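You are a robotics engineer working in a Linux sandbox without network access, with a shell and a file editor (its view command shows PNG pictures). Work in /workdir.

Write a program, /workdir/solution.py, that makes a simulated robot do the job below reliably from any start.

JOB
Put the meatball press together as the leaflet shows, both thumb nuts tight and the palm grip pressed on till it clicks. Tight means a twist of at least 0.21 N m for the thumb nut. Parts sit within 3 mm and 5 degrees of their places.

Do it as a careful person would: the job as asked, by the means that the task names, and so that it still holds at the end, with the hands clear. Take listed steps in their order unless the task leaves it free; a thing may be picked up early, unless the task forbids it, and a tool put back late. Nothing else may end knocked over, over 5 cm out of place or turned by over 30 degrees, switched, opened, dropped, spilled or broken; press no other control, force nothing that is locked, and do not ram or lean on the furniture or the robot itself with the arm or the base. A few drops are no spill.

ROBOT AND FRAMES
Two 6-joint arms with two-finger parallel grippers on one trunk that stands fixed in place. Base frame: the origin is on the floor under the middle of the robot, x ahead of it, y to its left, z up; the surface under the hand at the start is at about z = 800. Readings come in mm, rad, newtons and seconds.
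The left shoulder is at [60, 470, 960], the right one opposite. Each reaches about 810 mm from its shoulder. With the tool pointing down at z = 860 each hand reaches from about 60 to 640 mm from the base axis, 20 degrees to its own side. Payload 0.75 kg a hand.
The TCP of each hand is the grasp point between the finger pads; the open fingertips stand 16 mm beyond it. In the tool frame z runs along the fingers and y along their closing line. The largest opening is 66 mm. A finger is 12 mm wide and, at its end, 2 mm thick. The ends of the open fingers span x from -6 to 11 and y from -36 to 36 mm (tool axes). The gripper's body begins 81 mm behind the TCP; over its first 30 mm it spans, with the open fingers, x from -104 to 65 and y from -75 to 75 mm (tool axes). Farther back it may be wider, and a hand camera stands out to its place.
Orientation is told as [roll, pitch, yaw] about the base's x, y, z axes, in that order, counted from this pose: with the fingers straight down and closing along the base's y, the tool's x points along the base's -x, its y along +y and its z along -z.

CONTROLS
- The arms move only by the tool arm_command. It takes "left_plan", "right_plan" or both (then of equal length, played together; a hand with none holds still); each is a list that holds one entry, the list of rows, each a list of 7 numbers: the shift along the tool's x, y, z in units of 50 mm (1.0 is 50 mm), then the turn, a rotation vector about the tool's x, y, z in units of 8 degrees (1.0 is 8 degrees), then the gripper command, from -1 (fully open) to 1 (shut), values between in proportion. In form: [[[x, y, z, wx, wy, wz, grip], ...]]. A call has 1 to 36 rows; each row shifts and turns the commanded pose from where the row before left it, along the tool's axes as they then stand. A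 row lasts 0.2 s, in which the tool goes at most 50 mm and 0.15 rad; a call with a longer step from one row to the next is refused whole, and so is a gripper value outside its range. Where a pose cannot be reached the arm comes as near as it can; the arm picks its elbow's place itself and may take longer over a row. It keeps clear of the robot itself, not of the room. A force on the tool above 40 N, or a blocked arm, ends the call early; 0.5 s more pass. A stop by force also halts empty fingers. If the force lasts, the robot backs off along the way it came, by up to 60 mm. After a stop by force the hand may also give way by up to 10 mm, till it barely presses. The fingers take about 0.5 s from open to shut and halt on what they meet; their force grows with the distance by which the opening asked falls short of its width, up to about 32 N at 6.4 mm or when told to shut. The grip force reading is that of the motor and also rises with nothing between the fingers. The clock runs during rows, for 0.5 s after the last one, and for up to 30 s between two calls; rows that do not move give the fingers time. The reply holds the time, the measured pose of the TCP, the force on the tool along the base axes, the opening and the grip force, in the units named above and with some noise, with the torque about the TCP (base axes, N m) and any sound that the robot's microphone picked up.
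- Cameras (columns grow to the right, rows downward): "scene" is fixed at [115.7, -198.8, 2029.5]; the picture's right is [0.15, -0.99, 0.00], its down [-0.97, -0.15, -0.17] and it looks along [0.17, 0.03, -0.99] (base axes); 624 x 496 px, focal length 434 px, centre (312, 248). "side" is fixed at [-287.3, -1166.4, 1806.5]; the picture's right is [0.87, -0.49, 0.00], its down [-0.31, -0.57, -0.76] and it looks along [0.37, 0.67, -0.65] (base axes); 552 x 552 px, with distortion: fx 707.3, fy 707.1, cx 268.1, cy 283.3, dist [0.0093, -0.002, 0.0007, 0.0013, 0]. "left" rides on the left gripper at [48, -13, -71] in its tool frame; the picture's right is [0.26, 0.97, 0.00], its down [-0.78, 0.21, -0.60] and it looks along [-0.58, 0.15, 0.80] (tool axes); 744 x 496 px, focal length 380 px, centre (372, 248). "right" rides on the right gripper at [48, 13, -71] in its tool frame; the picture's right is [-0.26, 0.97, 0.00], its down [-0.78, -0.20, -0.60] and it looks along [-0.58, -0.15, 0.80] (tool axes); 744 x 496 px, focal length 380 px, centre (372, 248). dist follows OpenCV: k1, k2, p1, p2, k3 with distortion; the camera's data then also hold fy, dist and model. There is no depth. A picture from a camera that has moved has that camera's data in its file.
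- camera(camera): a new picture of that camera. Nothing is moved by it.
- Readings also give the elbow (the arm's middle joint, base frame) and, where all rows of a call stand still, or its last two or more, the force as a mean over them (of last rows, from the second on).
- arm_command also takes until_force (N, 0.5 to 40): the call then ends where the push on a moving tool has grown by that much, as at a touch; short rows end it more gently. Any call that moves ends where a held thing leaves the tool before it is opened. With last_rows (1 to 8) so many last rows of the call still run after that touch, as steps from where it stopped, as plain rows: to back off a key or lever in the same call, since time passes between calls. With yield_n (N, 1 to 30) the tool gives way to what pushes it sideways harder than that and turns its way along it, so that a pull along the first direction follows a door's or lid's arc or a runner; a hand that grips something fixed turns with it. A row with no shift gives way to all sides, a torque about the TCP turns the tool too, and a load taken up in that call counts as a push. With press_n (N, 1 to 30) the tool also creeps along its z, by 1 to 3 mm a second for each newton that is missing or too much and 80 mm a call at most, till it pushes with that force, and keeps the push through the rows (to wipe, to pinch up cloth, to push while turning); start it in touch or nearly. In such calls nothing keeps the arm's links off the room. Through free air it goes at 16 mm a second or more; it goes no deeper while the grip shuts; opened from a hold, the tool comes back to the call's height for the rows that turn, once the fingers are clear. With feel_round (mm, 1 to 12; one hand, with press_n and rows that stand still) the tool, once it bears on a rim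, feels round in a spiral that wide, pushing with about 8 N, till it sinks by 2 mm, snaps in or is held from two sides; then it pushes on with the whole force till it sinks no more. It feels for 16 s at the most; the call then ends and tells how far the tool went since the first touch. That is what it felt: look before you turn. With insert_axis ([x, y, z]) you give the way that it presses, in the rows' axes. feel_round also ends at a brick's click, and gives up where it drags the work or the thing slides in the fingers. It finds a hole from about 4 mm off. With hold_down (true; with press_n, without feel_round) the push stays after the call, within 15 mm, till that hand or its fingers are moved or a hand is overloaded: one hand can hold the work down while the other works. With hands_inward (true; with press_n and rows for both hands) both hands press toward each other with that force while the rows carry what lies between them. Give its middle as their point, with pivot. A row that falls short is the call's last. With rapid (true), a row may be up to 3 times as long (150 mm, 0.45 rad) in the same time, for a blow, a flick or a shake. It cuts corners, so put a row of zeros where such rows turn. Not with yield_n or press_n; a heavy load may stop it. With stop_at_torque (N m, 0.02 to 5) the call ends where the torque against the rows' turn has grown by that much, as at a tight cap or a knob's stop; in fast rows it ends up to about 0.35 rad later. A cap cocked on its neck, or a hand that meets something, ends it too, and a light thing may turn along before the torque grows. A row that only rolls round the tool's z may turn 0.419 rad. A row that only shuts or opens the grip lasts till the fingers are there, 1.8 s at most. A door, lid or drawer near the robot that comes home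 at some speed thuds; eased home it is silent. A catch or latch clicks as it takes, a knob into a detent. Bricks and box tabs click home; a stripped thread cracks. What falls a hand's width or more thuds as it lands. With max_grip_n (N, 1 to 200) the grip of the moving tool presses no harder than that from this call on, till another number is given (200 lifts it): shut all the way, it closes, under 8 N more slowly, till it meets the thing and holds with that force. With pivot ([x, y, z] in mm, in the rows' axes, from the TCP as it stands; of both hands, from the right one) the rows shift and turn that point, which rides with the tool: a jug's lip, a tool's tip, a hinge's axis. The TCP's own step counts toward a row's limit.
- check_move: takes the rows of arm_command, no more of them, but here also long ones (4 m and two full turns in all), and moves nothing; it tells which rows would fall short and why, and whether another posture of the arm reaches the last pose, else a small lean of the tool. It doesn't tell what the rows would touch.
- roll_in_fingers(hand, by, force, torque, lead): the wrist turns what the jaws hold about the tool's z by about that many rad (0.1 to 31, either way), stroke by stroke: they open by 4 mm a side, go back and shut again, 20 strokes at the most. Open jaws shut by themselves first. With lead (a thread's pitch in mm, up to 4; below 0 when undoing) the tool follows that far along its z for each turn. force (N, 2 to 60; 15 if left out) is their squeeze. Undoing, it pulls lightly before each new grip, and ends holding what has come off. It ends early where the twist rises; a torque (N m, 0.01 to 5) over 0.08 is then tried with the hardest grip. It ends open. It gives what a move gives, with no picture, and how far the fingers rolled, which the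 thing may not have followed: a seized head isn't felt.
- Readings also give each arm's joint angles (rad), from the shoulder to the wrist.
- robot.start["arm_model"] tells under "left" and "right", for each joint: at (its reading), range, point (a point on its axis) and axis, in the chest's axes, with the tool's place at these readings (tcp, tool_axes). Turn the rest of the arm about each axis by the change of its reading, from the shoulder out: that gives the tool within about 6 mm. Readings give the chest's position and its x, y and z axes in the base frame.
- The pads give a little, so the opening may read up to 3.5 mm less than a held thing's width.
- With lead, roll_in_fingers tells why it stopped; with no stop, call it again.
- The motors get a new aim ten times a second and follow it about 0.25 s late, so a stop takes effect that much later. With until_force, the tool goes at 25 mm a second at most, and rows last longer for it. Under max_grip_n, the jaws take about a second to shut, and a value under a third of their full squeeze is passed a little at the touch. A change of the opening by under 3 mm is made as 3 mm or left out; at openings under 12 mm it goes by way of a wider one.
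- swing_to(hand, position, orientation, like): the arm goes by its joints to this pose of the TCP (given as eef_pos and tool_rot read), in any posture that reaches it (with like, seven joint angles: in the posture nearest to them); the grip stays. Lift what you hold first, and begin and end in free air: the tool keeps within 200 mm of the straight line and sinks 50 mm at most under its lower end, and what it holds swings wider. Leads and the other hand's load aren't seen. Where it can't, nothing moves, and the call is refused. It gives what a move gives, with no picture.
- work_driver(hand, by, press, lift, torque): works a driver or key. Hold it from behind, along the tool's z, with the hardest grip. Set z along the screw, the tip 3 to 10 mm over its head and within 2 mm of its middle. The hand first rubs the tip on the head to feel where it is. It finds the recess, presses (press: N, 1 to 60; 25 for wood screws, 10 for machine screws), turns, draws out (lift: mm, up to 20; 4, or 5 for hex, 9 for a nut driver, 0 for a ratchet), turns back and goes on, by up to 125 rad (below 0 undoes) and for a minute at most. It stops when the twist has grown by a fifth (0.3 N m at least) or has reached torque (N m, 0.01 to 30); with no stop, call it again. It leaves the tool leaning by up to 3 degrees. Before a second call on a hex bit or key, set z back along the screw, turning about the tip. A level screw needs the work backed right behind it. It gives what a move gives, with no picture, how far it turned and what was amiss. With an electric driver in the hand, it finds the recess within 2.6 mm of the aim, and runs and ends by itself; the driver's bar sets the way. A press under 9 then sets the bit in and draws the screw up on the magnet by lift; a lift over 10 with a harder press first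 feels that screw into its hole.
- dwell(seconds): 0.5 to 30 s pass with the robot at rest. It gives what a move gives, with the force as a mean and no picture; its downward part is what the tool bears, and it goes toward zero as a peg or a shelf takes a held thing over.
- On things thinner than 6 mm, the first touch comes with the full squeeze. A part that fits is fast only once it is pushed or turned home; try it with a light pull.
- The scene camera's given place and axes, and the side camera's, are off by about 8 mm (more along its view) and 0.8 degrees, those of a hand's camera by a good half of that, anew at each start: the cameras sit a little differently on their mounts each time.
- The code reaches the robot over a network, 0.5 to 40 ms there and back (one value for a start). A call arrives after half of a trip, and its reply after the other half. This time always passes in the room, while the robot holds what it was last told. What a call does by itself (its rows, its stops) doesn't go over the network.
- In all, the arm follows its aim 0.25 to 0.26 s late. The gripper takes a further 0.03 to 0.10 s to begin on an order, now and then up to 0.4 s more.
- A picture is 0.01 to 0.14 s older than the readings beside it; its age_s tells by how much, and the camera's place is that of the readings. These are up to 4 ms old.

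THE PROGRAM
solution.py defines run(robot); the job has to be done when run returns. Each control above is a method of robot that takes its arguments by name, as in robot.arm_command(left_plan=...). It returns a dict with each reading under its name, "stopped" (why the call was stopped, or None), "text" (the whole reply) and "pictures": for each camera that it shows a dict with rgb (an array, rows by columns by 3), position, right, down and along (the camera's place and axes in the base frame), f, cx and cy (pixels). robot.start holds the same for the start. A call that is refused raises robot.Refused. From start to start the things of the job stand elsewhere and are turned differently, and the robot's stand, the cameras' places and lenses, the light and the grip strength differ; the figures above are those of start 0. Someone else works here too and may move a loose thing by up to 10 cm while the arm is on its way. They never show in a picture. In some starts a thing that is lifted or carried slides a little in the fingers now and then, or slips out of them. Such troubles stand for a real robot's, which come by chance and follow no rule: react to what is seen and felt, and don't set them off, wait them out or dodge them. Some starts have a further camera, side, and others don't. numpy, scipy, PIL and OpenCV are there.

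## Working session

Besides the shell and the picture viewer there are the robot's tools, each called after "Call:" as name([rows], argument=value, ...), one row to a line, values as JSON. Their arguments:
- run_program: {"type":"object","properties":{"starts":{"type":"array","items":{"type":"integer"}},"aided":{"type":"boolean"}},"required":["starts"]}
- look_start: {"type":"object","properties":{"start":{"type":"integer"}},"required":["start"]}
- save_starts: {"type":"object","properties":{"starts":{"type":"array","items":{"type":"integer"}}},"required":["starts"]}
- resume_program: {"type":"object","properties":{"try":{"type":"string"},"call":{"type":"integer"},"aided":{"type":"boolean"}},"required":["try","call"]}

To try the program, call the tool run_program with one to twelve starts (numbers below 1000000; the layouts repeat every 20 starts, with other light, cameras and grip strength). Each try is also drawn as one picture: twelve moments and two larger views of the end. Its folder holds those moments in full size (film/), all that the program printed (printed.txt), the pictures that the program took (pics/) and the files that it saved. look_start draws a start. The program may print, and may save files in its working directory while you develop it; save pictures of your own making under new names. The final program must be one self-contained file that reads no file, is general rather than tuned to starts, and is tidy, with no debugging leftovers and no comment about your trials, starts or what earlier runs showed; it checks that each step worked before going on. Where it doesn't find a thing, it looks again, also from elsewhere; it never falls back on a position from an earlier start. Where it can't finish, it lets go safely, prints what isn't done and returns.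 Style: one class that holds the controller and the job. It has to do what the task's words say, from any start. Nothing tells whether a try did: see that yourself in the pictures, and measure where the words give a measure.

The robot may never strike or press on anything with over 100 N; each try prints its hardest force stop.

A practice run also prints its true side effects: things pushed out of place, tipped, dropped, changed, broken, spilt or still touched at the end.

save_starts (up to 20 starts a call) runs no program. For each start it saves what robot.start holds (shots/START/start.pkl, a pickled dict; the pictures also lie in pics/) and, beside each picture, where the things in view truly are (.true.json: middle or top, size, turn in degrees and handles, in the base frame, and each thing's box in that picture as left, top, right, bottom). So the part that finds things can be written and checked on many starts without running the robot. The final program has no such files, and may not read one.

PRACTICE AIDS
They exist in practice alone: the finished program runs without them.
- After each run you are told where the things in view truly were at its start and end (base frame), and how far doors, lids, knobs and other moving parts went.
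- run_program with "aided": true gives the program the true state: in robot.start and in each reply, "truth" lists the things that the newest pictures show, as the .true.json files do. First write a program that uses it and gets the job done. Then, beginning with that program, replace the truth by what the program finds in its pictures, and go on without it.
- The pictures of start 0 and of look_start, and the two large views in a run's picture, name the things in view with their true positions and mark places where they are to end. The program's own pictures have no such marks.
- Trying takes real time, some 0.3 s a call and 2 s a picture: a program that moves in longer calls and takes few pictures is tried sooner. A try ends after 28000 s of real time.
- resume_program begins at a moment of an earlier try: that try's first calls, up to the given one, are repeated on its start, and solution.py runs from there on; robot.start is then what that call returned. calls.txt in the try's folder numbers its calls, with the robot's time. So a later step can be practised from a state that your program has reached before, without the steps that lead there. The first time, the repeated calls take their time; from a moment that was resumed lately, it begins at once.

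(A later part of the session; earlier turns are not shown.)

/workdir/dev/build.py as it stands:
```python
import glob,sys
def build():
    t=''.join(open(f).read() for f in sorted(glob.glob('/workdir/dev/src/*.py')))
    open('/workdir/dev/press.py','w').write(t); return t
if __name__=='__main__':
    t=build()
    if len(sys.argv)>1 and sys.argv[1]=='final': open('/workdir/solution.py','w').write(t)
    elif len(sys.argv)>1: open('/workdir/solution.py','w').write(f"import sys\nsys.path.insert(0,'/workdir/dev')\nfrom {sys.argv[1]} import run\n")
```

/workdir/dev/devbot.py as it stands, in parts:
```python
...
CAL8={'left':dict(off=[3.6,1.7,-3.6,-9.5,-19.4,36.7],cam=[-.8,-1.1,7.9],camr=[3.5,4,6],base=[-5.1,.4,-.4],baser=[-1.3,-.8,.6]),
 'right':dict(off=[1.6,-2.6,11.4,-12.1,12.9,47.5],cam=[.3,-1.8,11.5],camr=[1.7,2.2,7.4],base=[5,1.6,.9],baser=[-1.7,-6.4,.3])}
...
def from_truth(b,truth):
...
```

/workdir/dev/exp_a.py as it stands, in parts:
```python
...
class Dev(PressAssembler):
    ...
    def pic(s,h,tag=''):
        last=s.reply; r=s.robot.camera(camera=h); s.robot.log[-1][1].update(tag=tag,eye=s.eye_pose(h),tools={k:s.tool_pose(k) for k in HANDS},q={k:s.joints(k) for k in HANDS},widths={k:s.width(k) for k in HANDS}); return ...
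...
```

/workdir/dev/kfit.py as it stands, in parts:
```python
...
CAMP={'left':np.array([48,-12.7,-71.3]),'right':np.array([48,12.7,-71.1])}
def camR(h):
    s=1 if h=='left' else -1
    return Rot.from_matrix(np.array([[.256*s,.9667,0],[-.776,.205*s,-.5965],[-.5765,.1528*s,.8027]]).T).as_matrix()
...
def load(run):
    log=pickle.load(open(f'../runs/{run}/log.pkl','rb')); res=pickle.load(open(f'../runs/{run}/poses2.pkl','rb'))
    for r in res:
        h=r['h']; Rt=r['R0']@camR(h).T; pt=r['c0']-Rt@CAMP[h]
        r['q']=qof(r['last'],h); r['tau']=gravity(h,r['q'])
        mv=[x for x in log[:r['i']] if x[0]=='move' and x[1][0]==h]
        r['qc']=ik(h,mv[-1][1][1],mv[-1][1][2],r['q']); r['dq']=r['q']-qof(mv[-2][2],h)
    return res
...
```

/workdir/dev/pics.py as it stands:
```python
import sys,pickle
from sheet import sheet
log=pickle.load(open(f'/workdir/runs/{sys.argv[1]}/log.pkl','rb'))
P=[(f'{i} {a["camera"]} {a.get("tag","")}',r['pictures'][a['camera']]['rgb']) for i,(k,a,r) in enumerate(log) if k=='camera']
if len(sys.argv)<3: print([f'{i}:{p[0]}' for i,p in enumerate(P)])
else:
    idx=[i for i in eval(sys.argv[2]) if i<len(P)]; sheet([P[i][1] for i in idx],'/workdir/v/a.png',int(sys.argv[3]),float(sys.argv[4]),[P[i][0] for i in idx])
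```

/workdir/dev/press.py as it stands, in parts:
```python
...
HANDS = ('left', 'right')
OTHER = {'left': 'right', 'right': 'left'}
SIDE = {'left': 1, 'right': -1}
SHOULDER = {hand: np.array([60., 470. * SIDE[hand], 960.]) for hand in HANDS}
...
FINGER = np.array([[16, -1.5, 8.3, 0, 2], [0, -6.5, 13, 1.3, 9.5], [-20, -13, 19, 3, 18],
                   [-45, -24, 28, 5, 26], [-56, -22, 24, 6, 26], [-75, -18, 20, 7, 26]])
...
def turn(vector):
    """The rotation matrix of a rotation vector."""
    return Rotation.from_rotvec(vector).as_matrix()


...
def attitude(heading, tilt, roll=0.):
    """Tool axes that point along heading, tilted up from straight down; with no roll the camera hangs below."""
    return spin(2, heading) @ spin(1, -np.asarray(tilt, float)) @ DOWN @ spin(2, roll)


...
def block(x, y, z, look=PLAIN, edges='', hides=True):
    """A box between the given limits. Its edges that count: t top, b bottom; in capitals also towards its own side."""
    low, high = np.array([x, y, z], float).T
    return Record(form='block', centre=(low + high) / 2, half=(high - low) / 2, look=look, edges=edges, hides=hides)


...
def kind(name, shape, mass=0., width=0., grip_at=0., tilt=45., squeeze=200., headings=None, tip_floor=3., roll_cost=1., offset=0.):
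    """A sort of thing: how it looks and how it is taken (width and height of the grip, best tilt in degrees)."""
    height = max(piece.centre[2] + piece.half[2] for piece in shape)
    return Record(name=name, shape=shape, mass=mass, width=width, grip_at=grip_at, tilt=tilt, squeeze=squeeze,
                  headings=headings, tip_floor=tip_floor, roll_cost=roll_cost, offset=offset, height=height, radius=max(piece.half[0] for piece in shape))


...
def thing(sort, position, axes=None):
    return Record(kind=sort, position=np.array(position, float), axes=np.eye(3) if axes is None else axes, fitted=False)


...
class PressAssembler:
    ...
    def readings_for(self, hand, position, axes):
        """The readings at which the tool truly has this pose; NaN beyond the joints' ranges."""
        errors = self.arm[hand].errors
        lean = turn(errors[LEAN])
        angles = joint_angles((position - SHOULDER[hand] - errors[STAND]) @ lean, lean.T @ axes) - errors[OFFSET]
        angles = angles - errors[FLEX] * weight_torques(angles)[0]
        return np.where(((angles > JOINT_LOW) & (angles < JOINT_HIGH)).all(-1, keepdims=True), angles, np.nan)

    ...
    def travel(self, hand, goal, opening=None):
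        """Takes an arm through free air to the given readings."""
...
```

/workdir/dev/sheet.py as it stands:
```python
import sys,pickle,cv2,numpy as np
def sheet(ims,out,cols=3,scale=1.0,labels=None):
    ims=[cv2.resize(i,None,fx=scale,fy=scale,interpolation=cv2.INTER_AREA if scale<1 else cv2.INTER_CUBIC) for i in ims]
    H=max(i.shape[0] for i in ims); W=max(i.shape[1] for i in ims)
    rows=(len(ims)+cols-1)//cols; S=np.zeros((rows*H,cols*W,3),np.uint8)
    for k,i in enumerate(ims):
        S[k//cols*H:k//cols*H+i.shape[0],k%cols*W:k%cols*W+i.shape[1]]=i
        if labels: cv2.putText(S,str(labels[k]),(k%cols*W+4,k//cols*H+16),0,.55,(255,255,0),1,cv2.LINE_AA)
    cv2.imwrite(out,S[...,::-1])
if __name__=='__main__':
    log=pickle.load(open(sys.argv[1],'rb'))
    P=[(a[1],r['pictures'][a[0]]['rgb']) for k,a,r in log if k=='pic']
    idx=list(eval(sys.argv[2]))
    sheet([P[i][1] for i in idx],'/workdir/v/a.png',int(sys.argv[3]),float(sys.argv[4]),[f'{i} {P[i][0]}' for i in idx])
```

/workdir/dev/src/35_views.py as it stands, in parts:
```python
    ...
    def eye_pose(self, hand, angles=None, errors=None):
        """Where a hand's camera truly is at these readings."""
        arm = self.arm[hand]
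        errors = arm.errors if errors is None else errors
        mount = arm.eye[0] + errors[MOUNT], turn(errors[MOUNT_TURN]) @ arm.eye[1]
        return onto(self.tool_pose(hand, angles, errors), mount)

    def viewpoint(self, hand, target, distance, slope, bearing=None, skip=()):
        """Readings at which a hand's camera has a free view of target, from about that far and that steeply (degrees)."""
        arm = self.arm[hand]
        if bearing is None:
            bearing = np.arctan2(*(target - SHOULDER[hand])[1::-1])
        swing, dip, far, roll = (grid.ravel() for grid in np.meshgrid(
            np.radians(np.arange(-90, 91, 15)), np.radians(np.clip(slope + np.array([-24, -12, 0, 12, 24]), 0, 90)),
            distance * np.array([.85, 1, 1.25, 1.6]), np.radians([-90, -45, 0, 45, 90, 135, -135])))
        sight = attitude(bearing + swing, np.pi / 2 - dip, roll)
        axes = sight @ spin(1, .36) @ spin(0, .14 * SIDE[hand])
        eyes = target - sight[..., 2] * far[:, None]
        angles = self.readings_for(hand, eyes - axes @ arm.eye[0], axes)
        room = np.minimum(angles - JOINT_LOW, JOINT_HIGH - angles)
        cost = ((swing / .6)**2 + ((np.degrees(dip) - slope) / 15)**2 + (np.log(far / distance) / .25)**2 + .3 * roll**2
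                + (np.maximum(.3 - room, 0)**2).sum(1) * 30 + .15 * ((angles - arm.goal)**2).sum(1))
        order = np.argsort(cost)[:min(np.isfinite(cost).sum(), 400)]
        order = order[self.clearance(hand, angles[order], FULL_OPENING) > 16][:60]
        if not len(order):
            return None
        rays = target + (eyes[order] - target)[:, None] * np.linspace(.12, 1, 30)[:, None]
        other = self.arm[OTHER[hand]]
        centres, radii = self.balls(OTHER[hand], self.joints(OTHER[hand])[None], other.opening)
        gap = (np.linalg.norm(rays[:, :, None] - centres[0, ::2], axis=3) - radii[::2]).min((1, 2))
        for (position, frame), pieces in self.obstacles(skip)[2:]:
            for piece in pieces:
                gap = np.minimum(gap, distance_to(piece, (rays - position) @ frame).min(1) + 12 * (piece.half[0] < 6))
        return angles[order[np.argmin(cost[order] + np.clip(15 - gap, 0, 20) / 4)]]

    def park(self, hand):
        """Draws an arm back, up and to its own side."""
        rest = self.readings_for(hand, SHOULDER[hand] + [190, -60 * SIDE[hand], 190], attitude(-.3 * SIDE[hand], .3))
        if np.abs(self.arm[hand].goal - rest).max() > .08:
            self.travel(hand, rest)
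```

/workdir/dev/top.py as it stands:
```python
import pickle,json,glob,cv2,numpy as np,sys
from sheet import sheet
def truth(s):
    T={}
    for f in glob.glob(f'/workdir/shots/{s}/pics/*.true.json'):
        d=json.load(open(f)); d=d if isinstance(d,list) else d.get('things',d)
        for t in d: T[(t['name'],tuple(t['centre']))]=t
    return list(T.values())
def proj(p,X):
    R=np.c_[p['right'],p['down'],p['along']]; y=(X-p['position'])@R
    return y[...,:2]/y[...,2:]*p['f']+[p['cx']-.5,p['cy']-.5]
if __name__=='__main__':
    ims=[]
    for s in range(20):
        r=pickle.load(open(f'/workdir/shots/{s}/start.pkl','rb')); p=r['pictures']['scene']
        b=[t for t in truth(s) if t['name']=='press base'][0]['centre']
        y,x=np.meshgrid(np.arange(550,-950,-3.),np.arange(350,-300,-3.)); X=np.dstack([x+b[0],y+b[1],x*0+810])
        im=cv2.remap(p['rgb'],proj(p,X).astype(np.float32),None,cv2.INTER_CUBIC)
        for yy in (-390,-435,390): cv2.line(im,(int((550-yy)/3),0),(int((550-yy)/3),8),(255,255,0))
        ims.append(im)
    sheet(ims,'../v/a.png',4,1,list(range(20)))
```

```bash
cd /workdir/dev; python3 - <<'E'
import re
p='src/35_views.py'; t=open(p).read()
t=t.replace("def viewpoint(self, hand, target, distance, slope, bearing=None, skip=()):","def viewpoint(self, hand, target, distance, slope, bearing=None, best_roll=0., skip=()):")
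t=t.replace("+ .3 * roll**2\n","+ (roll - best_roll)**2\n")
t=t.replace("np.radians([-90, -45, 0, 45, 90, 135, -135])","np.radians(np.arange(-120, 121, 30))")
open(p,'w').write(t)
E
cat > exp_s.py <<'E'
from exp_a import *
from kfit import CAMP,camR
# board x, board y (to own side), distance, slope, swing of the bearing, roll, opening
SURVEY=[(0,10,330,55,0,0,66),(0,60,270,45,.5,.6,30),(60,170,300,60,-.4,-.6,66),(-40,200,300,75,0,0,12),(60,320,300,55,.5,.5,66),(-30,340,290,70,-.3,-.5,66)]
ENV=kind('unknown',[block((-135,165),(-440,440),(0,125))])
def plan(b,h):
    s=SIDE[h]
    for x,y,d,sl,sw,ro,op in SURVEY:
        tgt=b.board.position+[x,y*s,20]; be=np.arctan2(*(tgt-SHOULDER[h])[1::-1])
        yield b.viewpoint(h,tgt,d,sl,be+sw*s,ro*s,skip=b.things),op,tgt
@guarded
def run(robot):
    b=Dev(robot); from_truth(b,robot.start['truth']); b.things=[thing(ENV,b.board.position)]
    b.park('left'); b.park('right'); robot.camera(camera='scene')
    for h in HANDS:
        for q,op,tgt in plan(b,h):
            if q is None: print('none'); continue
            b.travel(h,q,op); b.pic(h,'survey')
        b.park(h)
if __name__=='__main__':
  for s in (0,3,4,5):
    b=Dev(Record(start=pickle.load(open(f'/workdir/shots/{s}/start.pkl','rb')))); from_truth(b,truth(s)); b.things=[thing(ENV,b.board.position)]
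    for h in HANDS:
        o=OTHER[h]; rest=b.readings_for(o, SHOULDER[o] + [190, -60 * SIDE[o], 190], attitude(-.3 * SIDE[o], .3)); J=b.joints
        b.joints=lambda k,J=J:(rest if k==o else J(k))
        t0=time.time()
        for q,op,tgt in plan(b,h):
            c,R=b.eye_pose(h,q); d=tgt-c
            print(s,h,q,round(np.linalg.norm(d)),round(np.degrees(np.arcsin(-d[2]/np.linalg.norm(d)))),f'{time.time()-t0:.1f}'); b.arm[h].goal=q
        b.joints=J
E
python3 build.py exp_s; python3 exp_s.py
```

```text
0 left [-0.91  0.01  1.68 -0.17  1.22  0.14] 330 55 0.1
0 left [-1.14  0.16  1.64  0.17  1.24 -0.26] 270 57 0.2
0 left [-0.35  0.04  1.73 -0.41  1.39  0.35] 300 60 0.3
0 left [-0.72 -0.05  1.73 -0.13  1.57  0.09] 300 75 0.4
0 left [-0.72 -0.29  2.08  0.22  1.25 -0.42] 300 55 0.4
0 left [-0.06 -0.35  2.10 -0.30  1.50  0.21] 290 70 0.5
0 right [ 0.94  0.07  1.60  0.17  1.23 -0.14] 330 55 0.1
0 right [ 1.15  0.22  1.55 -0.17  1.26  0.24] 270 57 0.2
0 right [ 0.40  0.09  1.67  0.41  1.40 -0.33] 300 60 0.3
0 right [ 0.76  0.00  1.67  0.13  1.58 -0.08] 300 75 0.4
0 right [ 0.77 -0.26  2.05 -0.22  1.25  0.41] 300 55 0.4
0 right [ 0.15 -0.31  2.07  0.30  1.49 -0.20] 290 70 0.5
3 left [-0.79  0.48  1.01 -0.16  1.41  0.09] 330 55 0.1
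3 left [-0.94  0.67  0.83  0.16  1.52 -0.16] 270 57 0.2
3 left [-0.35  0.56  0.96 -0.40  1.58  0.16] 300 60 0.3
3 left [-0.60  0.47  1.01 -0.14  1.77  0.04] 300 75 0.4
3 left [-0.58  0.20  1.51  0.20  1.30 -0.28] 300 55 0.5
3 left [-0.16  0.15  1.56 -0.31  1.51  0.06] 290 70 0.5
3 right [ 0.70  0.26  1.34  0.16  1.30 -0.11] 330 55 0.1
3 right [ 0.86  0.44  1.22 -0.16  1.37  0.20] 270 57 0.2
3 right [ 0.22  0.40  1.22  0.41  1.50 -0.22] 300 60 0.3
3 right [ 0.46  0.29  1.27  0.13  1.68 -0.05] 300 75 0.3
3 right [ 0.45  0.13  1.60 -0.20  1.28  0.29] 300 55 0.4
3 right [-0.02  0.07  1.65  0.31  1.49 -0.08] 290 70 0.5
4 left [-0.85 -0.12  1.83 -0.18  1.20  0.16] 330 55 0.1
4 left [-1.09  0.03  1.80  0.18  1.20 -0.28] 270 57 0.2
4 left [-0.23 -0.05  1.84 -0.41  1.39  0.39] 300 60 0.3
4 left [-0.60 -0.16  1.85 -0.13  1.56  0.10] 300 75 0.3
4 left [-0.62 -0.34  2.12  0.22  1.26 -0.44] 300 55 0.4
4 left [ 0.14 -0.40  2.14 -0.29  1.52  0.23] 290 70 0.5
4 right [ 0.99  0.22  1.40  0.16  1.28 -0.12] 330 55 0.1
4 right [ 1.19  0.36  1.34 -0.17  1.32  0.21] 270 57 0.2
4 right [ 0.50  0.20  1.53  0.41  1.42 -0.29] 300 60 0.3
4 right [ 0.85  0.13  1.50  0.13  1.61 -0.07] 300 75 0.4
4 right [ 0.86 -0.19  1.98 -0.21  1.24  0.39] 300 55 0.5
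4 right [ 0.32 -0.23  1.99  0.30  1.48 -0.17] 290 70 0.5
5 left [-0.97  0.15  1.50 -0.17  1.25  0.13] 330 55 0.1
5 left [-1.17  0.29  1.45  0.17  1.29 -0.23] 270 57 0.2
5 left [-0.46  0.14  1.60 -0.41  1.41  0.31] 300 60 0.3
5 left [-0.81  0.07  1.59 -0.13  1.60  0.08] 300 75 0.4
5 left [-0.82 -0.23  2.01  0.22  1.24 -0.40] 300 55 0.4
5 left [-0.24 -0.27  2.03 -0.30  1.48  0.18] 290 70 0.5
5 right [ 0.88 -0.06  1.76  0.17  1.21 -0.15] 330 55 0.1
5 right [ 1.11  0.09  1.72 -0.18  1.22  0.27] 270 57 0.2
5 right [ 0.29 -0.01  1.79  0.41  1.39 -0.37] 300 60 0.3
5 right [ 0.66 -0.11  1.80  0.13  1.57 -0.10] 300 75 0.3
5 right [ 0.67 -0.32  2.10 -0.22  1.26  0.43] 300 55 0.4
5 right [-0.04 -0.38  2.12  0.30  1.51 -0.22] 290 70 0.5
```

Call:
run_program(starts=[0,1,2,3,4,5,6,7,8,9], aided=true)

```text
start 0: the program ran to its end; ended at 42 s after 29 calls; force stops 0; side effects: none; picture: runs/027_start0/film.png
truly, at the start (base frame, mm): catch cup middle [357.0, 371.0, 827.0], turned 151.0 degrees; cradle plate middle [463.0, 184.0, 821.0], turned 174.0 degrees; brass die middle [424.0, -114.0, 822.0], turned -161.0 degrees; seal ring middle [398.0, -223.0, 819.0], turned -90.0 degrees; press barrel middle [407.0, -288.0, 838.0], turned -177.0 degrees; press plunger middle [278.0, -150.0, 863.0], turned 158.0 degrees; bridge bar middle [334.0, 217.0, 822.0], turned -90.0 degrees; short spacer middle [283.0, 370.0, 835.0], turned 48.0 degrees; long spacer middle [233.0, 393.0, 839.0], turned 22.0 degrees; short spacer middle [257.0, 262.0, 835.0], turned 59.0 degrees; long spacer middle [264.0, 218.0, 848.0], turned -136.0 degrees; thumb nut middle [317.0, -242.0, 816.0], turned -46.0 degrees; thumb nut middle [258.0, -75.0, 816.0], turned -68.0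 degrees; palm grip middle [338.0, -354.0, 825.0], turned -45.0 degrees; press base middle [348.0, 12.0, 902.0], turned -90.0 degrees; draining board middle [348.0, 12.0, 812.0], turned -90.0 degrees
truly, at the end (base frame, mm): catch cup middle [357.0, 371.0, 827.0], turned 151.0 degrees; cradle plate middle [463.0, 184.0, 821.0], turned 174.0 degrees; brass die middle [424.0, -114.0, 822.0], turned -161.0 degrees; seal ring middle [398.0, -223.0, 819.0], turned -90.0 degrees; press barrel middle [407.0, -288.0, 838.0], turned -177.0 degrees; press plunger middle [278.0, -150.0, 863.0], turned 158.0 degrees; bridge bar middle [334.0, 217.0, 822.0], turned -90.0 degrees; short spacer middle [283.0, 370.0, 835.0], turned 48.0 degrees; long spacer middle [233.0, 393.0, 839.0], turned 22.0 degrees; short spacer middle [257.0, 262.0, 835.0], turned 59.0 degrees; long spacer middle [264.0, 218.0, 848.0], turned -136.0 degrees; thumb nut middle [317.0, -242.0, 816.0], turned -46.0 degrees; thumb nut middle [258.0, -75.0, 816.0], turned -68.0 degrees; palm grip middle [338.0, -354.0, 825.0], turned -45.0 degrees; meatball press leaflet middle [353.0, -618.0, 933.0], turned -90.0 degrees; zip bag of flour middle [543.0, -330.0, 828.0], turned -76.0 degrees

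start 1: the program ran to its end; ended at 42 s after 29 calls; force stops 0; side effects: none; picture: runs/027_start1/film.png
truly, at the start (base frame, mm): catch cup middle [448.0, 408.0, 827.0], turned -90.0 degrees; cradle plate middle [460.0, 267.0, 824.0], turned -90.0 degrees; brass die middle [448.0, -88.0, 822.0], turned -90.0 degrees; seal ring middle [448.0, -173.0, 819.0], turned -90.0 degrees; press barrel middle [448.0, -263.0, 838.0], turned -90.0 degrees; press plunger middle [320.0, -126.0, 863.0], turned -19.0 degrees; bridge bar middle [384.0, 267.0, 822.0], turned -90.0 degrees; short spacer middle [281.0, 366.0, 826.0], turned 76.0 degrees; long spacer middle [387.0, 426.0, 848.0], turned -138.0 degrees; short spacer middle [384.0, 383.0, 835.0], turned -95.0 degrees; long spacer middle [331.0, 177.0, 848.0], turned -110.0 degrees; thumb nut middle [282.0, -190.0, 810.0], turned 32.0 degrees; thumb nut middle [348.0, -221.0, 816.0], turned -90.0 degrees; palm grip middle [388.0, -299.0, 825.0], turned -7.0 degrees; press base middle [398.0, 62.0, 902.0], turned -90.0 degrees; draining board middle [398.0, 62.0, 812.0], turned -90.0 degrees
truly, at the end (base frame, mm): catch cup middle [448.0, 408.0, 827.0], turned -90.0 degrees; cradle plate middle [460.0, 267.0, 824.0], turned -90.0 degrees; brass die middle [448.0, -88.0, 822.0], turned -90.0 degrees; seal ring middle [448.0, -173.0, 819.0], turned -90.0 degrees; press barrel middle [448.0, -263.0, 838.0], turned -90.0 degrees; press plunger middle [320.0, -126.0, 863.0], turned -19.0 degrees; bridge bar middle [384.0, 267.0, 822.0], turned -90.0 degrees; short spacer middle [281.0, 366.0, 826.0], turned 76.0 degrees; long spacer middle [387.0, 426.0, 848.0], turned -138.0 degrees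; short spacer middle [384.0, 383.0, 835.0], turned -95.0 degrees; long spacer middle [331.0, 177.0, 848.0], turned -110.0 degrees; thumb nut middle [282.0, -190.0, 810.0], turned 32.0 degrees; thumb nut middle [348.0, -221.0, 816.0], turned -90.0 degrees; palm grip middle [388.0, -299.0, 825.0], turned -7.0 degrees; meatball press leaflet middle [409.0, -566.0, 933.0], turned -88.0 degrees

start 2: the program ran to its end; ended at 43 s after 29 calls; force stops 0; side effects: none; picture: runs/027_start2/film.png
truly, at the start (base frame, mm): catch cup middle [520.0, 296.0, 827.0], turned -32.0 degrees; cradle plate middle [561.0, 63.0, 818.0], turned 79.0 degrees; brass die middle [515.0, -183.0, 822.0], turned 116.0 degrees; seal ring middle [498.0, -273.0, 819.0], turned -90.0 degrees; press barrel middle [508.0, -396.0, 838.0], turned 98.0 degrees; press plunger middle [398.0, -188.0, 863.0], turned -90.0 degrees; bridge bar middle [434.0, 167.0, 822.0], turned -90.0 degrees; short spacer middle [367.0, 15.0, 835.0], turned -104.0 degrees; long spacer middle [438.0, 330.0, 848.0], turned -78.0 degrees; short spacer middle [477.0, 232.0, 835.0], turned 159.0 degrees; long spacer middle [384.0, 138.0, 848.0], turned 155.0 degrees; thumb nut middle [332.0, -275.0, 810.0], turned 38.0 degrees; thumb nut middle [417.0, -300.0, 816.0], turned -4.0 degrees; palm grip middle [441.0, -384.0, 825.0], turned -89.0 degrees; press base middle [448.0, -38.0, 902.0], turned -90.0 degrees; draining board middle [448.0, -38.0, 812.0], turned -90.0 degrees
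truly, at the end (base frame, mm): catch cup middle [520.0, 296.0, 827.0], turned -32.0 degrees; cradle plate middle [561.0, 63.0, 818.0], turned 79.0 degrees; brass die middle [515.0, -183.0, 822.0], turned 116.0 degrees; seal ring middle [498.0, -273.0, 819.0], turned -90.0 degrees; press barrel middle [508.0, -396.0, 838.0], turned 98.0 degrees; press plunger middle [398.0, -188.0, 863.0], turned -90.0 degrees; bridge bar middle [434.0, 167.0, 822.0], turned -90.0 degrees; short spacer middle [367.0, 15.0, 835.0], turned -104.0 degrees; long spacer middle [438.0, 330.0, 848.0], turned -78.0 degrees; short spacer middle [477.0, 232.0, 835.0], turned 159.0 degrees; long spacer middle [384.0, 138.0, 848.0], turned 155.0 degrees; thumb nut middle [332.0, -275.0, 810.0], turned 38.0 degrees; thumb nut middle [417.0, -300.0, 816.0], turned -4.0 degrees; palm grip middle [441.0, -384.0, 825.0], turned -89.0 degrees; meatball press leaflet middle [474.0, -664.0, 933.0], turned -90.0 degrees

start 3: the program ran to its end; ended at 44 s after 29 calls; force stops 0; side effects: none; picture: runs/027_start3/film.png
truly, at the start (base frame, mm): catch cup middle [548.0, 308.0, 827.0], turned -90.0 degrees; cradle plate middle [560.0, 167.0, 824.0], turned -90.0 degrees; brass die middle [563.0, -188.0, 822.0], turned 1.0 degrees; seal ring middle [548.0, -273.0, 819.0], turned -90.0 degrees; press barrel middle [574.0, -364.0, 838.0], turned 89.0 degrees; press plunger middle [489.0, -162.0, 863.0], turned 163.0 degrees; bridge bar middle [484.0, 167.0, 822.0], turned -90.0 degrees; short spacer middle [411.0, -17.0, 835.0], turned -20.0 degrees; long spacer middle [616.0, 240.0, 839.0], turned -92.0 degrees; short spacer middle [426.0, 291.0, 835.0], turned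 111.0 degrees; long spacer middle [486.0, 295.0, 848.0], turned -121.0 degrees; thumb nut middle [418.0, -201.0, 816.0], turned 179.0 degrees; thumb nut middle [463.0, -267.0, 816.0], turned 166.0 degrees; palm grip middle [448.0, -386.0, 825.0], turned -90.0 degrees; press base middle [498.0, -38.0, 902.0], turned -90.0 degrees; draining board middle [498.0, -38.0, 812.0], turned -90.0 degrees
truly, at the end (base frame, mm): catch cup middle [548.0, 308.0, 827.0], turned -90.0 degrees; cradle plate middle [560.0, 167.0, 824.0], turned -90.0 degrees; brass die middle [563.0, -188.0, 822.0], turned 1.0 degrees; seal ring middle [548.0, -273.0, 819.0], turned -90.0 degrees; press barrel middle [574.0, -364.0, 838.0], turned 89.0 degrees; press plunger middle [489.0, -162.0, 863.0], turned 163.0 degrees; bridge bar middle [484.0, 167.0, 822.0], turned -90.0 degrees; short spacer middle [411.0, -17.0, 835.0], turned -20.0 degrees; long spacer middle [616.0, 240.0, 839.0], turned -92.0 degrees; short spacer middle [426.0, 291.0, 835.0], turned 111.0 degrees; long spacer middle [486.0, 295.0, 848.0], turned -121.0 degrees; thumb nut middle [418.0, -201.0, 816.0], turned 179.0 degrees; thumb nut middle [463.0, -267.0, 816.0], turned 166.0 degrees; palm grip middle [448.0, -386.0, 825.0], turned -90.0 degrees; meatball press leaflet middle [499.0, -663.0, 933.0], turned -94.0 degrees

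start 4: the program ran to its end; ended at 43 s after 29 calls; force stops 0; side effects: none; picture: runs/027_start4/film.png
truly, at the start (base frame, mm): catch cup middle [422.0, 406.0, 827.0], turned 36.0 degrees; cradle plate middle [410.0, 267.0, 824.0], turned -90.0 degrees; brass die middle [398.0, -88.0, 822.0], turned -90.0 degrees; seal ring middle [398.0, -173.0, 819.0], turned -90.0 degrees; press barrel middle [335.0, -270.0, 838.0], turned -30.0 degrees; press plunger middle [301.0, -60.0, 863.0], turned 75.0 degrees; bridge bar middle [334.0, 267.0, 822.0], turned -90.0 degrees; short spacer middle [467.0, 103.0, 826.0], turned 156.0 degrees; long spacer middle [289.0, 326.0, 848.0], turned -77.0 degrees; short spacer middle [337.0, 410.0, 835.0], turned 124.0 degrees; long spacer middle [281.0, 405.0, 848.0], turned -115.0 degrees; thumb nut middle [298.0, -158.0, 816.0], turned -90.0 degrees; thumb nut middle [266.0, -203.0, 816.0], turned -173.0 degrees; palm grip middle [259.0, -272.0, 825.0], turned 20.0 degrees; press base middle [348.0, 62.0, 902.0], turned -90.0 degrees; draining board middle [348.0, 62.0, 812.0], turned -90.0 degrees
truly, at the end (base frame, mm): catch cup middle [422.0, 406.0, 827.0], turned 36.0 degrees; cradle plate middle [410.0, 267.0, 824.0], turned -90.0 degrees; brass die middle [398.0, -88.0, 822.0], turned -90.0 degrees; seal ring middle [398.0, -173.0, 819.0], turned -90.0 degrees; press barrel middle [335.0, -270.0, 838.0], turned -30.0 degrees; press plunger middle [301.0, -60.0, 863.0], turned 75.0 degrees; bridge bar middle [334.0, 267.0, 822.0], turned -90.0 degrees; short spacer middle [467.0, 103.0, 826.0], turned 156.0 degrees; long spacer middle [289.0, 326.0, 848.0], turned -77.0 degrees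; short spacer middle [337.0, 410.0, 835.0], turned 124.0 degrees; long spacer middle [281.0, 405.0, 848.0], turned -115.0 degrees; thumb nut middle [298.0, -158.0, 816.0], turned -90.0 degrees; thumb nut middle [266.0, -203.0, 816.0], turned -173.0 degrees; palm grip middle [259.0, -272.0, 825.0], turned 20.0 degrees; meatball press leaflet middle [353.0, -568.0, 933.0], turned -90.0 degrees; black meatball middle [535.0, 393.0, 814.0], turned 53.0 degrees

start 5: the program ran to its end; ended at 42 s after 29 calls; force stops 0; side effects: none; picture: runs/027_start5/film.png
truly, at the start (base frame, mm): catch cup middle [378.0, 306.0, 827.0], turned -176.0 degrees; cradle plate middle [410.0, 167.0, 824.0], turned -90.0 degrees; brass die middle [328.0, -308.0, 822.0], turned 16.0 degrees; seal ring middle [398.0, -273.0, 819.0], turned -90.0 degrees; press barrel middle [405.0, -399.0, 838.0], turned 83.0 degrees; press plunger middle [267.0, -188.0, 863.0], turned -94.0 degrees; bridge bar middle [334.0, 167.0, 822.0], turned -90.0 degrees; short spacer middle [292.0, 231.0, 835.0], turned 138.0 degrees; long spacer middle [434.0, 366.0, 839.0], turned -19.0 degrees; short spacer middle [266.0, 312.0, 835.0], turned -35.0 degrees; long spacer middle [320.0, 324.0, 848.0], turned -25.0 degrees; thumb nut middle [437.0, -115.0, 816.0], turned 35.0 degrees; thumb nut middle [257.0, -244.0, 816.0], turned -82.0 degrees; palm grip middle [263.0, -383.0, 825.0], turned 127.0 degrees; press base middle [348.0, -38.0, 902.0], turned -90.0 degrees; draining board middle [348.0, -38.0, 812.0], turned -90.0 degrees
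truly, at the end (base frame, mm): catch cup middle [378.0, 306.0, 827.0], turned -176.0 degrees; cradle plate middle [410.0, 167.0, 824.0], turned -90.0 degrees; brass die middle [328.0, -308.0, 822.0], turned 16.0 degrees; seal ring middle [398.0, -273.0, 819.0], turned -90.0 degrees; press barrel middle [405.0, -399.0, 838.0], turned 83.0 degrees; press plunger middle [267.0, -188.0, 863.0], turned -94.0 degrees; bridge bar middle [334.0, 167.0, 822.0], turned -90.0 degrees; short spacer middle [292.0, 231.0, 835.0], turned 138.0 degrees; long spacer middle [434.0, 366.0, 839.0], turned -19.0 degrees; short spacer middle [266.0, 312.0, 835.0], turned -35.0 degrees; long spacer middle [320.0, 324.0, 848.0], turned -25.0 degrees; thumb nut middle [437.0, -115.0, 816.0], turned 35.0 degrees; thumb nut middle [257.0, -244.0, 816.0], turned -82.0 degrees; palm grip middle [263.0, -383.0, 825.0], turned 127.0 degrees; meatball press leaflet middle [359.0, -669.0, 933.0], turned -91.0 degrees; zip bag of flour middle [543.0, -380.0, 828.0], turned -76.0 degrees

start 6: the program ran to its end; ended at 43 s after 29 calls; force stops 0; side effects: none; picture: runs/027_start6/film.png
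truly, at the start (base frame, mm): catch cup middle [463.0, 319.0, 827.0], turned -122.0 degrees; cradle plate middle [460.0, 167.0, 824.0], turned -90.0 degrees; brass die middle [416.0, -182.0, 822.0], turned -159.0 degrees; seal ring middle [448.0, -273.0, 819.0], turned -90.0 degrees; press barrel middle [431.0, -369.0, 838.0], turned -78.0 degrees; press plunger middle [348.0, -188.0, 863.0], turned -90.0 degrees; bridge bar middle [384.0, 167.0, 822.0], turned -90.0 degrees; short spacer middle [313.0, -58.0, 835.0], turned -98.0 degrees; long spacer middle [318.0, 170.0, 848.0], turned 25.0 degrees; short spacer middle [328.0, 240.0, 835.0], turned -111.0 degrees; long spacer middle [356.0, 301.0, 848.0], turned 130.0 degrees; thumb nut middle [339.0, -284.0, 816.0], turned -117.0 degrees; thumb nut middle [394.0, -256.0, 816.0], turned -173.0 degrees; palm grip middle [328.0, -407.0, 825.0], turned 9.0 degrees; press base middle [398.0, -38.0, 902.0], turned -90.0 degrees; draining board middle [398.0, -38.0, 812.0], turned -90.0 degrees
truly, at the end (base frame, mm): catch cup middle [463.0, 319.0, 827.0], turned -122.0 degrees; cradle plate middle [460.0, 167.0, 824.0], turned -90.0 degrees; brass die middle [416.0, -182.0, 822.0], turned -159.0 degrees; seal ring middle [448.0, -273.0, 819.0], turned -90.0 degrees; press barrel middle [431.0, -369.0, 838.0], turned -78.0 degrees; press plunger middle [348.0, -188.0, 863.0], turned -90.0 degrees; bridge bar middle [384.0, 167.0, 822.0], turned -90.0 degrees; short spacer middle [313.0, -58.0, 835.0], turned -98.0 degrees; long spacer middle [318.0, 170.0, 848.0], turned 25.0 degrees; short spacer middle [328.0, 240.0, 835.0], turned -111.0 degrees; long spacer middle [356.0, 301.0, 848.0], turned 130.0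 degrees; thumb nut middle [339.0, -284.0, 816.0], turned -117.0 degrees; thumb nut middle [394.0, -256.0, 816.0], turned -173.0 degrees; palm grip middle [328.0, -407.0, 825.0], turned 9.0 degrees; meatball press leaflet middle [411.0, -659.0, 933.0], turned -89.0 degrees

start 7: the program ran to its end; ended at 42 s after 29 calls; force stops 0; side effects: none; picture: runs/027_start7/film.png
truly, at the start (base frame, mm): catch cup middle [398.0, 308.0, 827.0], turned -90.0 degrees; cradle plate middle [410.0, 167.0, 824.0], turned -90.0 degrees; brass die middle [425.0, -186.0, 822.0], turned 23.0 degrees; seal ring middle [398.0, -273.0, 819.0], turned -90.0 degrees; press barrel middle [379.0, -348.0, 838.0], turned -148.0 degrees; press plunger middle [278.0, -163.0, 863.0], turned 65.0 degrees; bridge bar middle [334.0, 167.0, 822.0], turned -90.0 degrees; short spacer middle [334.0, -182.0, 835.0], turned -72.0 degrees; long spacer middle [231.0, 104.0, 839.0], turned -102.0 degrees; short spacer middle [330.0, 333.0, 835.0], turned 45.0 degrees; long spacer middle [344.0, 275.0, 848.0], turned 59.0 degrees; thumb nut middle [232.0, 0.0, 810.0], turned -105.0 degrees; thumb nut middle [261.0, -311.0, 816.0], turned -123.0 degrees; palm grip middle [298.0, -386.0, 825.0], turned -90.0 degrees; press base middle [348.0, -38.0, 902.0], turned -90.0 degrees; draining board middle [348.0, -38.0, 812.0], turned -90.0 degrees
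truly, at the end (base frame, mm): catch cup middle [398.0, 308.0, 827.0], turned -90.0 degrees; cradle plate middle [410.0, 167.0, 824.0], turned -90.0 degrees; brass die middle [425.0, -186.0, 822.0], turned 23.0 degrees; seal ring middle [398.0, -273.0, 819.0], turned -90.0 degrees; press barrel middle [379.0, -348.0, 838.0], turned -148.0 degrees; press plunger middle [278.0, -163.0, 863.0], turned 65.0 degrees; bridge bar middle [334.0, 167.0, 822.0], turned -90.0 degrees; short spacer middle [334.0, -182.0, 835.0], turned -72.0 degrees; long spacer middle [231.0, 104.0, 839.0], turned -102.0 degrees; short spacer middle [330.0, 333.0, 835.0], turned 45.0 degrees; long spacer middle [344.0, 275.0, 848.0], turned 59.0 degrees; thumb nut middle [232.0, 0.0, 810.0], turned -105.0 degrees; thumb nut middle [261.0, -311.0, 816.0], turned -123.0 degrees; palm grip middle [298.0, -386.0, 825.0], turned -90.0 degrees; meatball press leaflet middle [351.0, -658.0, 933.0], turned -89.0 degrees; zip bag of flour middle [543.0, -380.0, 828.0], turned -76.0 degrees

start 8: the program ran to its end; ended at 42 s after 29 calls; force stops 0; side effects: none; picture: runs/027_start8/film.png
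truly, at the start (base frame, mm): catch cup middle [398.0, 358.0, 827.0], turned -90.0 degrees; cradle plate middle [410.0, 217.0, 824.0], turned -90.0 degrees; brass die middle [398.0, -138.0, 822.0], turned -90.0 degrees; seal ring middle [398.0, -223.0, 819.0], turned -90.0 degrees; press barrel middle [380.0, -330.0, 838.0], turned -73.0 degrees; press plunger middle [326.0, -131.0, 863.0], turned -149.0 degrees; bridge bar middle [334.0, 217.0, 822.0], turned -90.0 degrees; short spacer middle [267.0, -10.0, 835.0], turned -118.0 degrees; long spacer middle [258.0, 179.0, 848.0], turned -22.0 degrees; short spacer middle [292.0, 368.0, 835.0], turned 88.0 degrees; long spacer middle [267.0, 131.0, 848.0], turned 136.0 degrees; thumb nut middle [318.0, -285.0, 816.0], turned -173.0 degrees; thumb nut middle [465.0, -222.0, 810.0], turned 168.0 degrees; palm grip middle [264.0, -267.0, 825.0], turned 174.0 degrees; press base middle [348.0, 12.0, 902.0], turned -90.0 degrees; draining board middle [348.0, 12.0, 812.0], turned -90.0 degrees
truly, at the end (base frame, mm): catch cup middle [398.0, 358.0, 827.0], turned -90.0 degrees; cradle plate middle [410.0, 217.0, 824.0], turned -90.0 degrees; brass die middle [398.0, -138.0, 822.0], turned -90.0 degrees; seal ring middle [398.0, -223.0, 819.0], turned -90.0 degrees; press barrel middle [380.0, -330.0, 838.0], turned -73.0 degrees; press plunger middle [326.0, -131.0, 863.0], turned -149.0 degrees; bridge bar middle [334.0, 217.0, 822.0], turned -90.0 degrees; short spacer middle [267.0, -10.0, 835.0], turned -118.0 degrees; long spacer middle [258.0, 179.0, 848.0], turned -22.0 degrees; short spacer middle [292.0, 368.0, 835.0], turned 88.0 degrees; long spacer middle [267.0, 131.0, 848.0], turned 136.0 degrees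; thumb nut middle [318.0, -285.0, 816.0], turned -173.0 degrees; thumb nut middle [465.0, -222.0, 810.0], turned 168.0 degrees; palm grip middle [264.0, -267.0, 825.0], turned 174.0 degrees; meatball press leaflet middle [367.0, -616.0, 933.0], turned -89.0 degrees; zip bag of flour middle [543.0, -330.0, 828.0], turned -76.0 degrees

start 9: the program ran to its end; ended at 44 s after 29 calls; force stops 0; side effects: none; picture: runs/027_start9/film.png
truly, at the start (base frame, mm): catch cup middle [465.0, 411.0, 827.0], turned 117.0 degrees; cradle plate middle [510.0, 267.0, 824.0], turned -90.0 degrees; brass die middle [468.0, -87.0, 822.0], turned -5.0 degrees; seal ring middle [498.0, -173.0, 819.0], turned -90.0 degrees; press barrel middle [513.0, -273.0, 838.0], turned 35.0 degrees; press plunger middle [398.0, -88.0, 863.0], turned -90.0 degrees; bridge bar middle [434.0, 267.0, 822.0], turned -90.0 degrees; short spacer middle [329.0, 59.0, 826.0], turned 67.0 degrees; long spacer middle [394.0, 406.0, 848.0], turned -90.0 degrees; short spacer middle [372.0, 325.0, 835.0], turned 11.0 degrees; long spacer middle [365.0, 280.0, 848.0], turned -16.0 degrees; thumb nut middle [439.0, -200.0, 816.0], turned 126.0 degrees; thumb nut middle [332.0, -95.0, 810.0], turned 153.0 degrees; palm grip middle [426.0, -259.0, 825.0], turned 167.0 degrees; press base middle [448.0, 62.0, 902.0], turned -90.0 degrees; draining board middle [448.0, 62.0, 812.0], turned -90.0 degrees
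truly, at the end (base frame, mm): catch cup middle [465.0, 411.0, 827.0], turned 117.0 degrees; cradle plate middle [510.0, 267.0, 824.0], turned -90.0 degrees; brass die middle [468.0, -87.0, 822.0], turned -5.0 degrees; seal ring middle [498.0, -173.0, 819.0], turned -90.0 degrees; press barrel middle [513.0, -273.0, 838.0], turned 35.0 degrees; press plunger middle [398.0, -88.0, 863.0], turned -90.0 degrees; bridge bar middle [434.0, 267.0, 822.0], turned -90.0 degrees; short spacer middle [329.0, 59.0, 826.0], turned 67.0 degrees; long spacer middle [394.0, 406.0, 848.0], turned -90.0 degrees; short spacer middle [372.0, 325.0, 835.0], turned 11.0 degrees; long spacer middle [365.0, 280.0, 848.0], turned -16.0 degrees; thumb nut middle [439.0, -200.0, 816.0], turned 126.0 degrees; thumb nut middle [332.0, -95.0, 810.0], turned 153.0 degrees; palm grip middle [426.0, -259.0, 825.0], turned 167.0 degrees; meatball press leaflet middle [448.0, -566.0, 933.0], turned -87.0 degrees
```

```bash
cd /workdir; ls runs | tail -12; cat runs/02[7-9]*/printed.txt | head -20
```

```text
025_start8
026_start8
027_start0
027_start1
027_start2
027_start3
027_start4
027_start5
027_start6
027_start7
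027_start8
027_start9
```

```bash
cd /workdir/dev; python3 pics.py 027_start2 'range(1,13)' 4 .62
```

```text
(no output)
```

View /workdir/v/a.png

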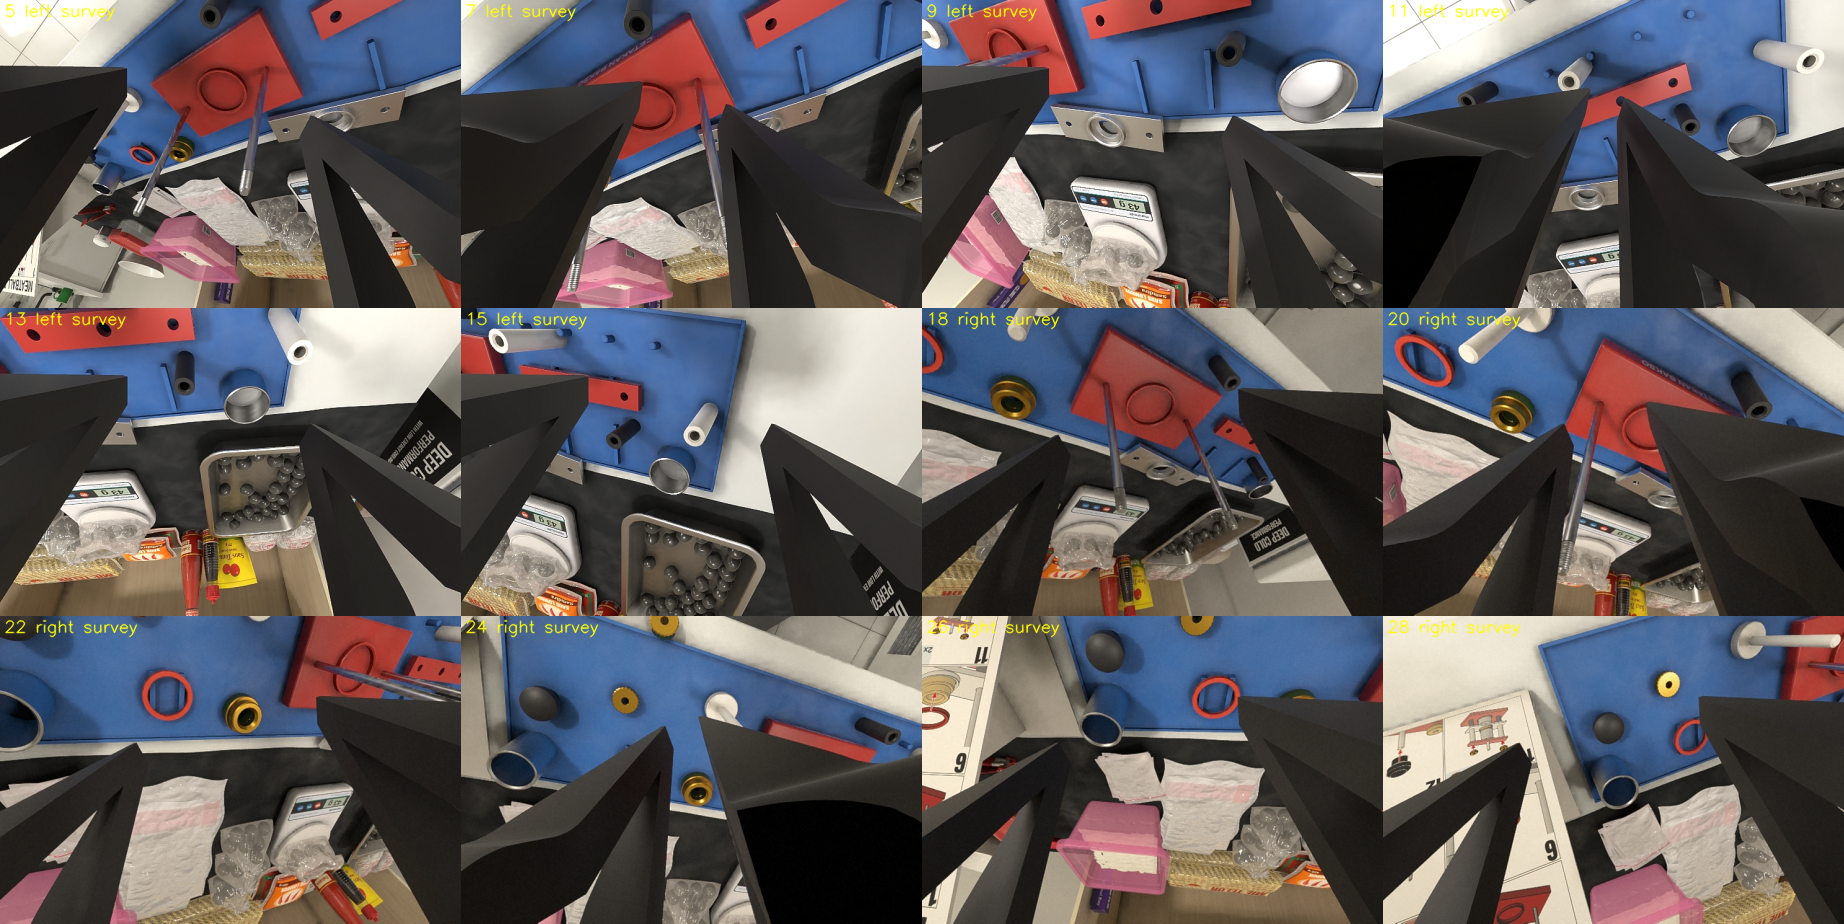

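```bash
cd /workdir/dev; cat > fz.py <<'E'
from devbot import *
from kfit import CAMP,camR
from sheet import sheet
log=pickle.load(open('/workdir/runs/027_start8/log.pkl','rb'))
P=[(a,r['pictures'][a['camera']]) for k,a,r in log if k=='camera' and a['camera']!='scene']
ims=[]
for i in (5,1,3,11,7,9):
    a,p=P[i]; h=a['camera']; w=a['widths'][h]; o=CAL8[h]; c=CAMP[h]+o['cam']; R=turn(np.array(o['camr'])/1e3)@camR(h)
    im=cv2.resize((255*(p['rgb']/255.)**.55).astype(np.uint8),None,fx=2,fy=2,interpolation=cv2.INTER_CUBIC)
    for s in (-1,1):
        for cx,cy in ((1,3),(2,3),(1,4),(2,4)):
            X=np.c_[FINGER[:,cx],s*(w/2+FINGER[:,cy]),FINGER[:,0]][:5]; x=(X-c)@R; u=(x[:,:2]/np.maximum(x[:,2:],1)*p['f']+[372,248])*2
            for v in u: cv2.circle(im,tuple(v.astype(int)),2,[(255,0,0),(0,255,0),(0,255,255),(255,255,0)][cx-1+2*(cy-3)],-1)
            cv2.polylines(im,[u.astype(np.int32)],False,[(255,0,0),(0,255,0),(0,255,255),(255,255,0)][cx-1+2*(cy-3)],1)
    ims.append(im[130:760,100:1400]); print(h,w)
sheet(ims,'../v/a.png',2,.75)
E
python3 fz.py
```

```text
left 65.9
left 30.0
left 11.9
right 65.9
right 30.0
right 12.2
```

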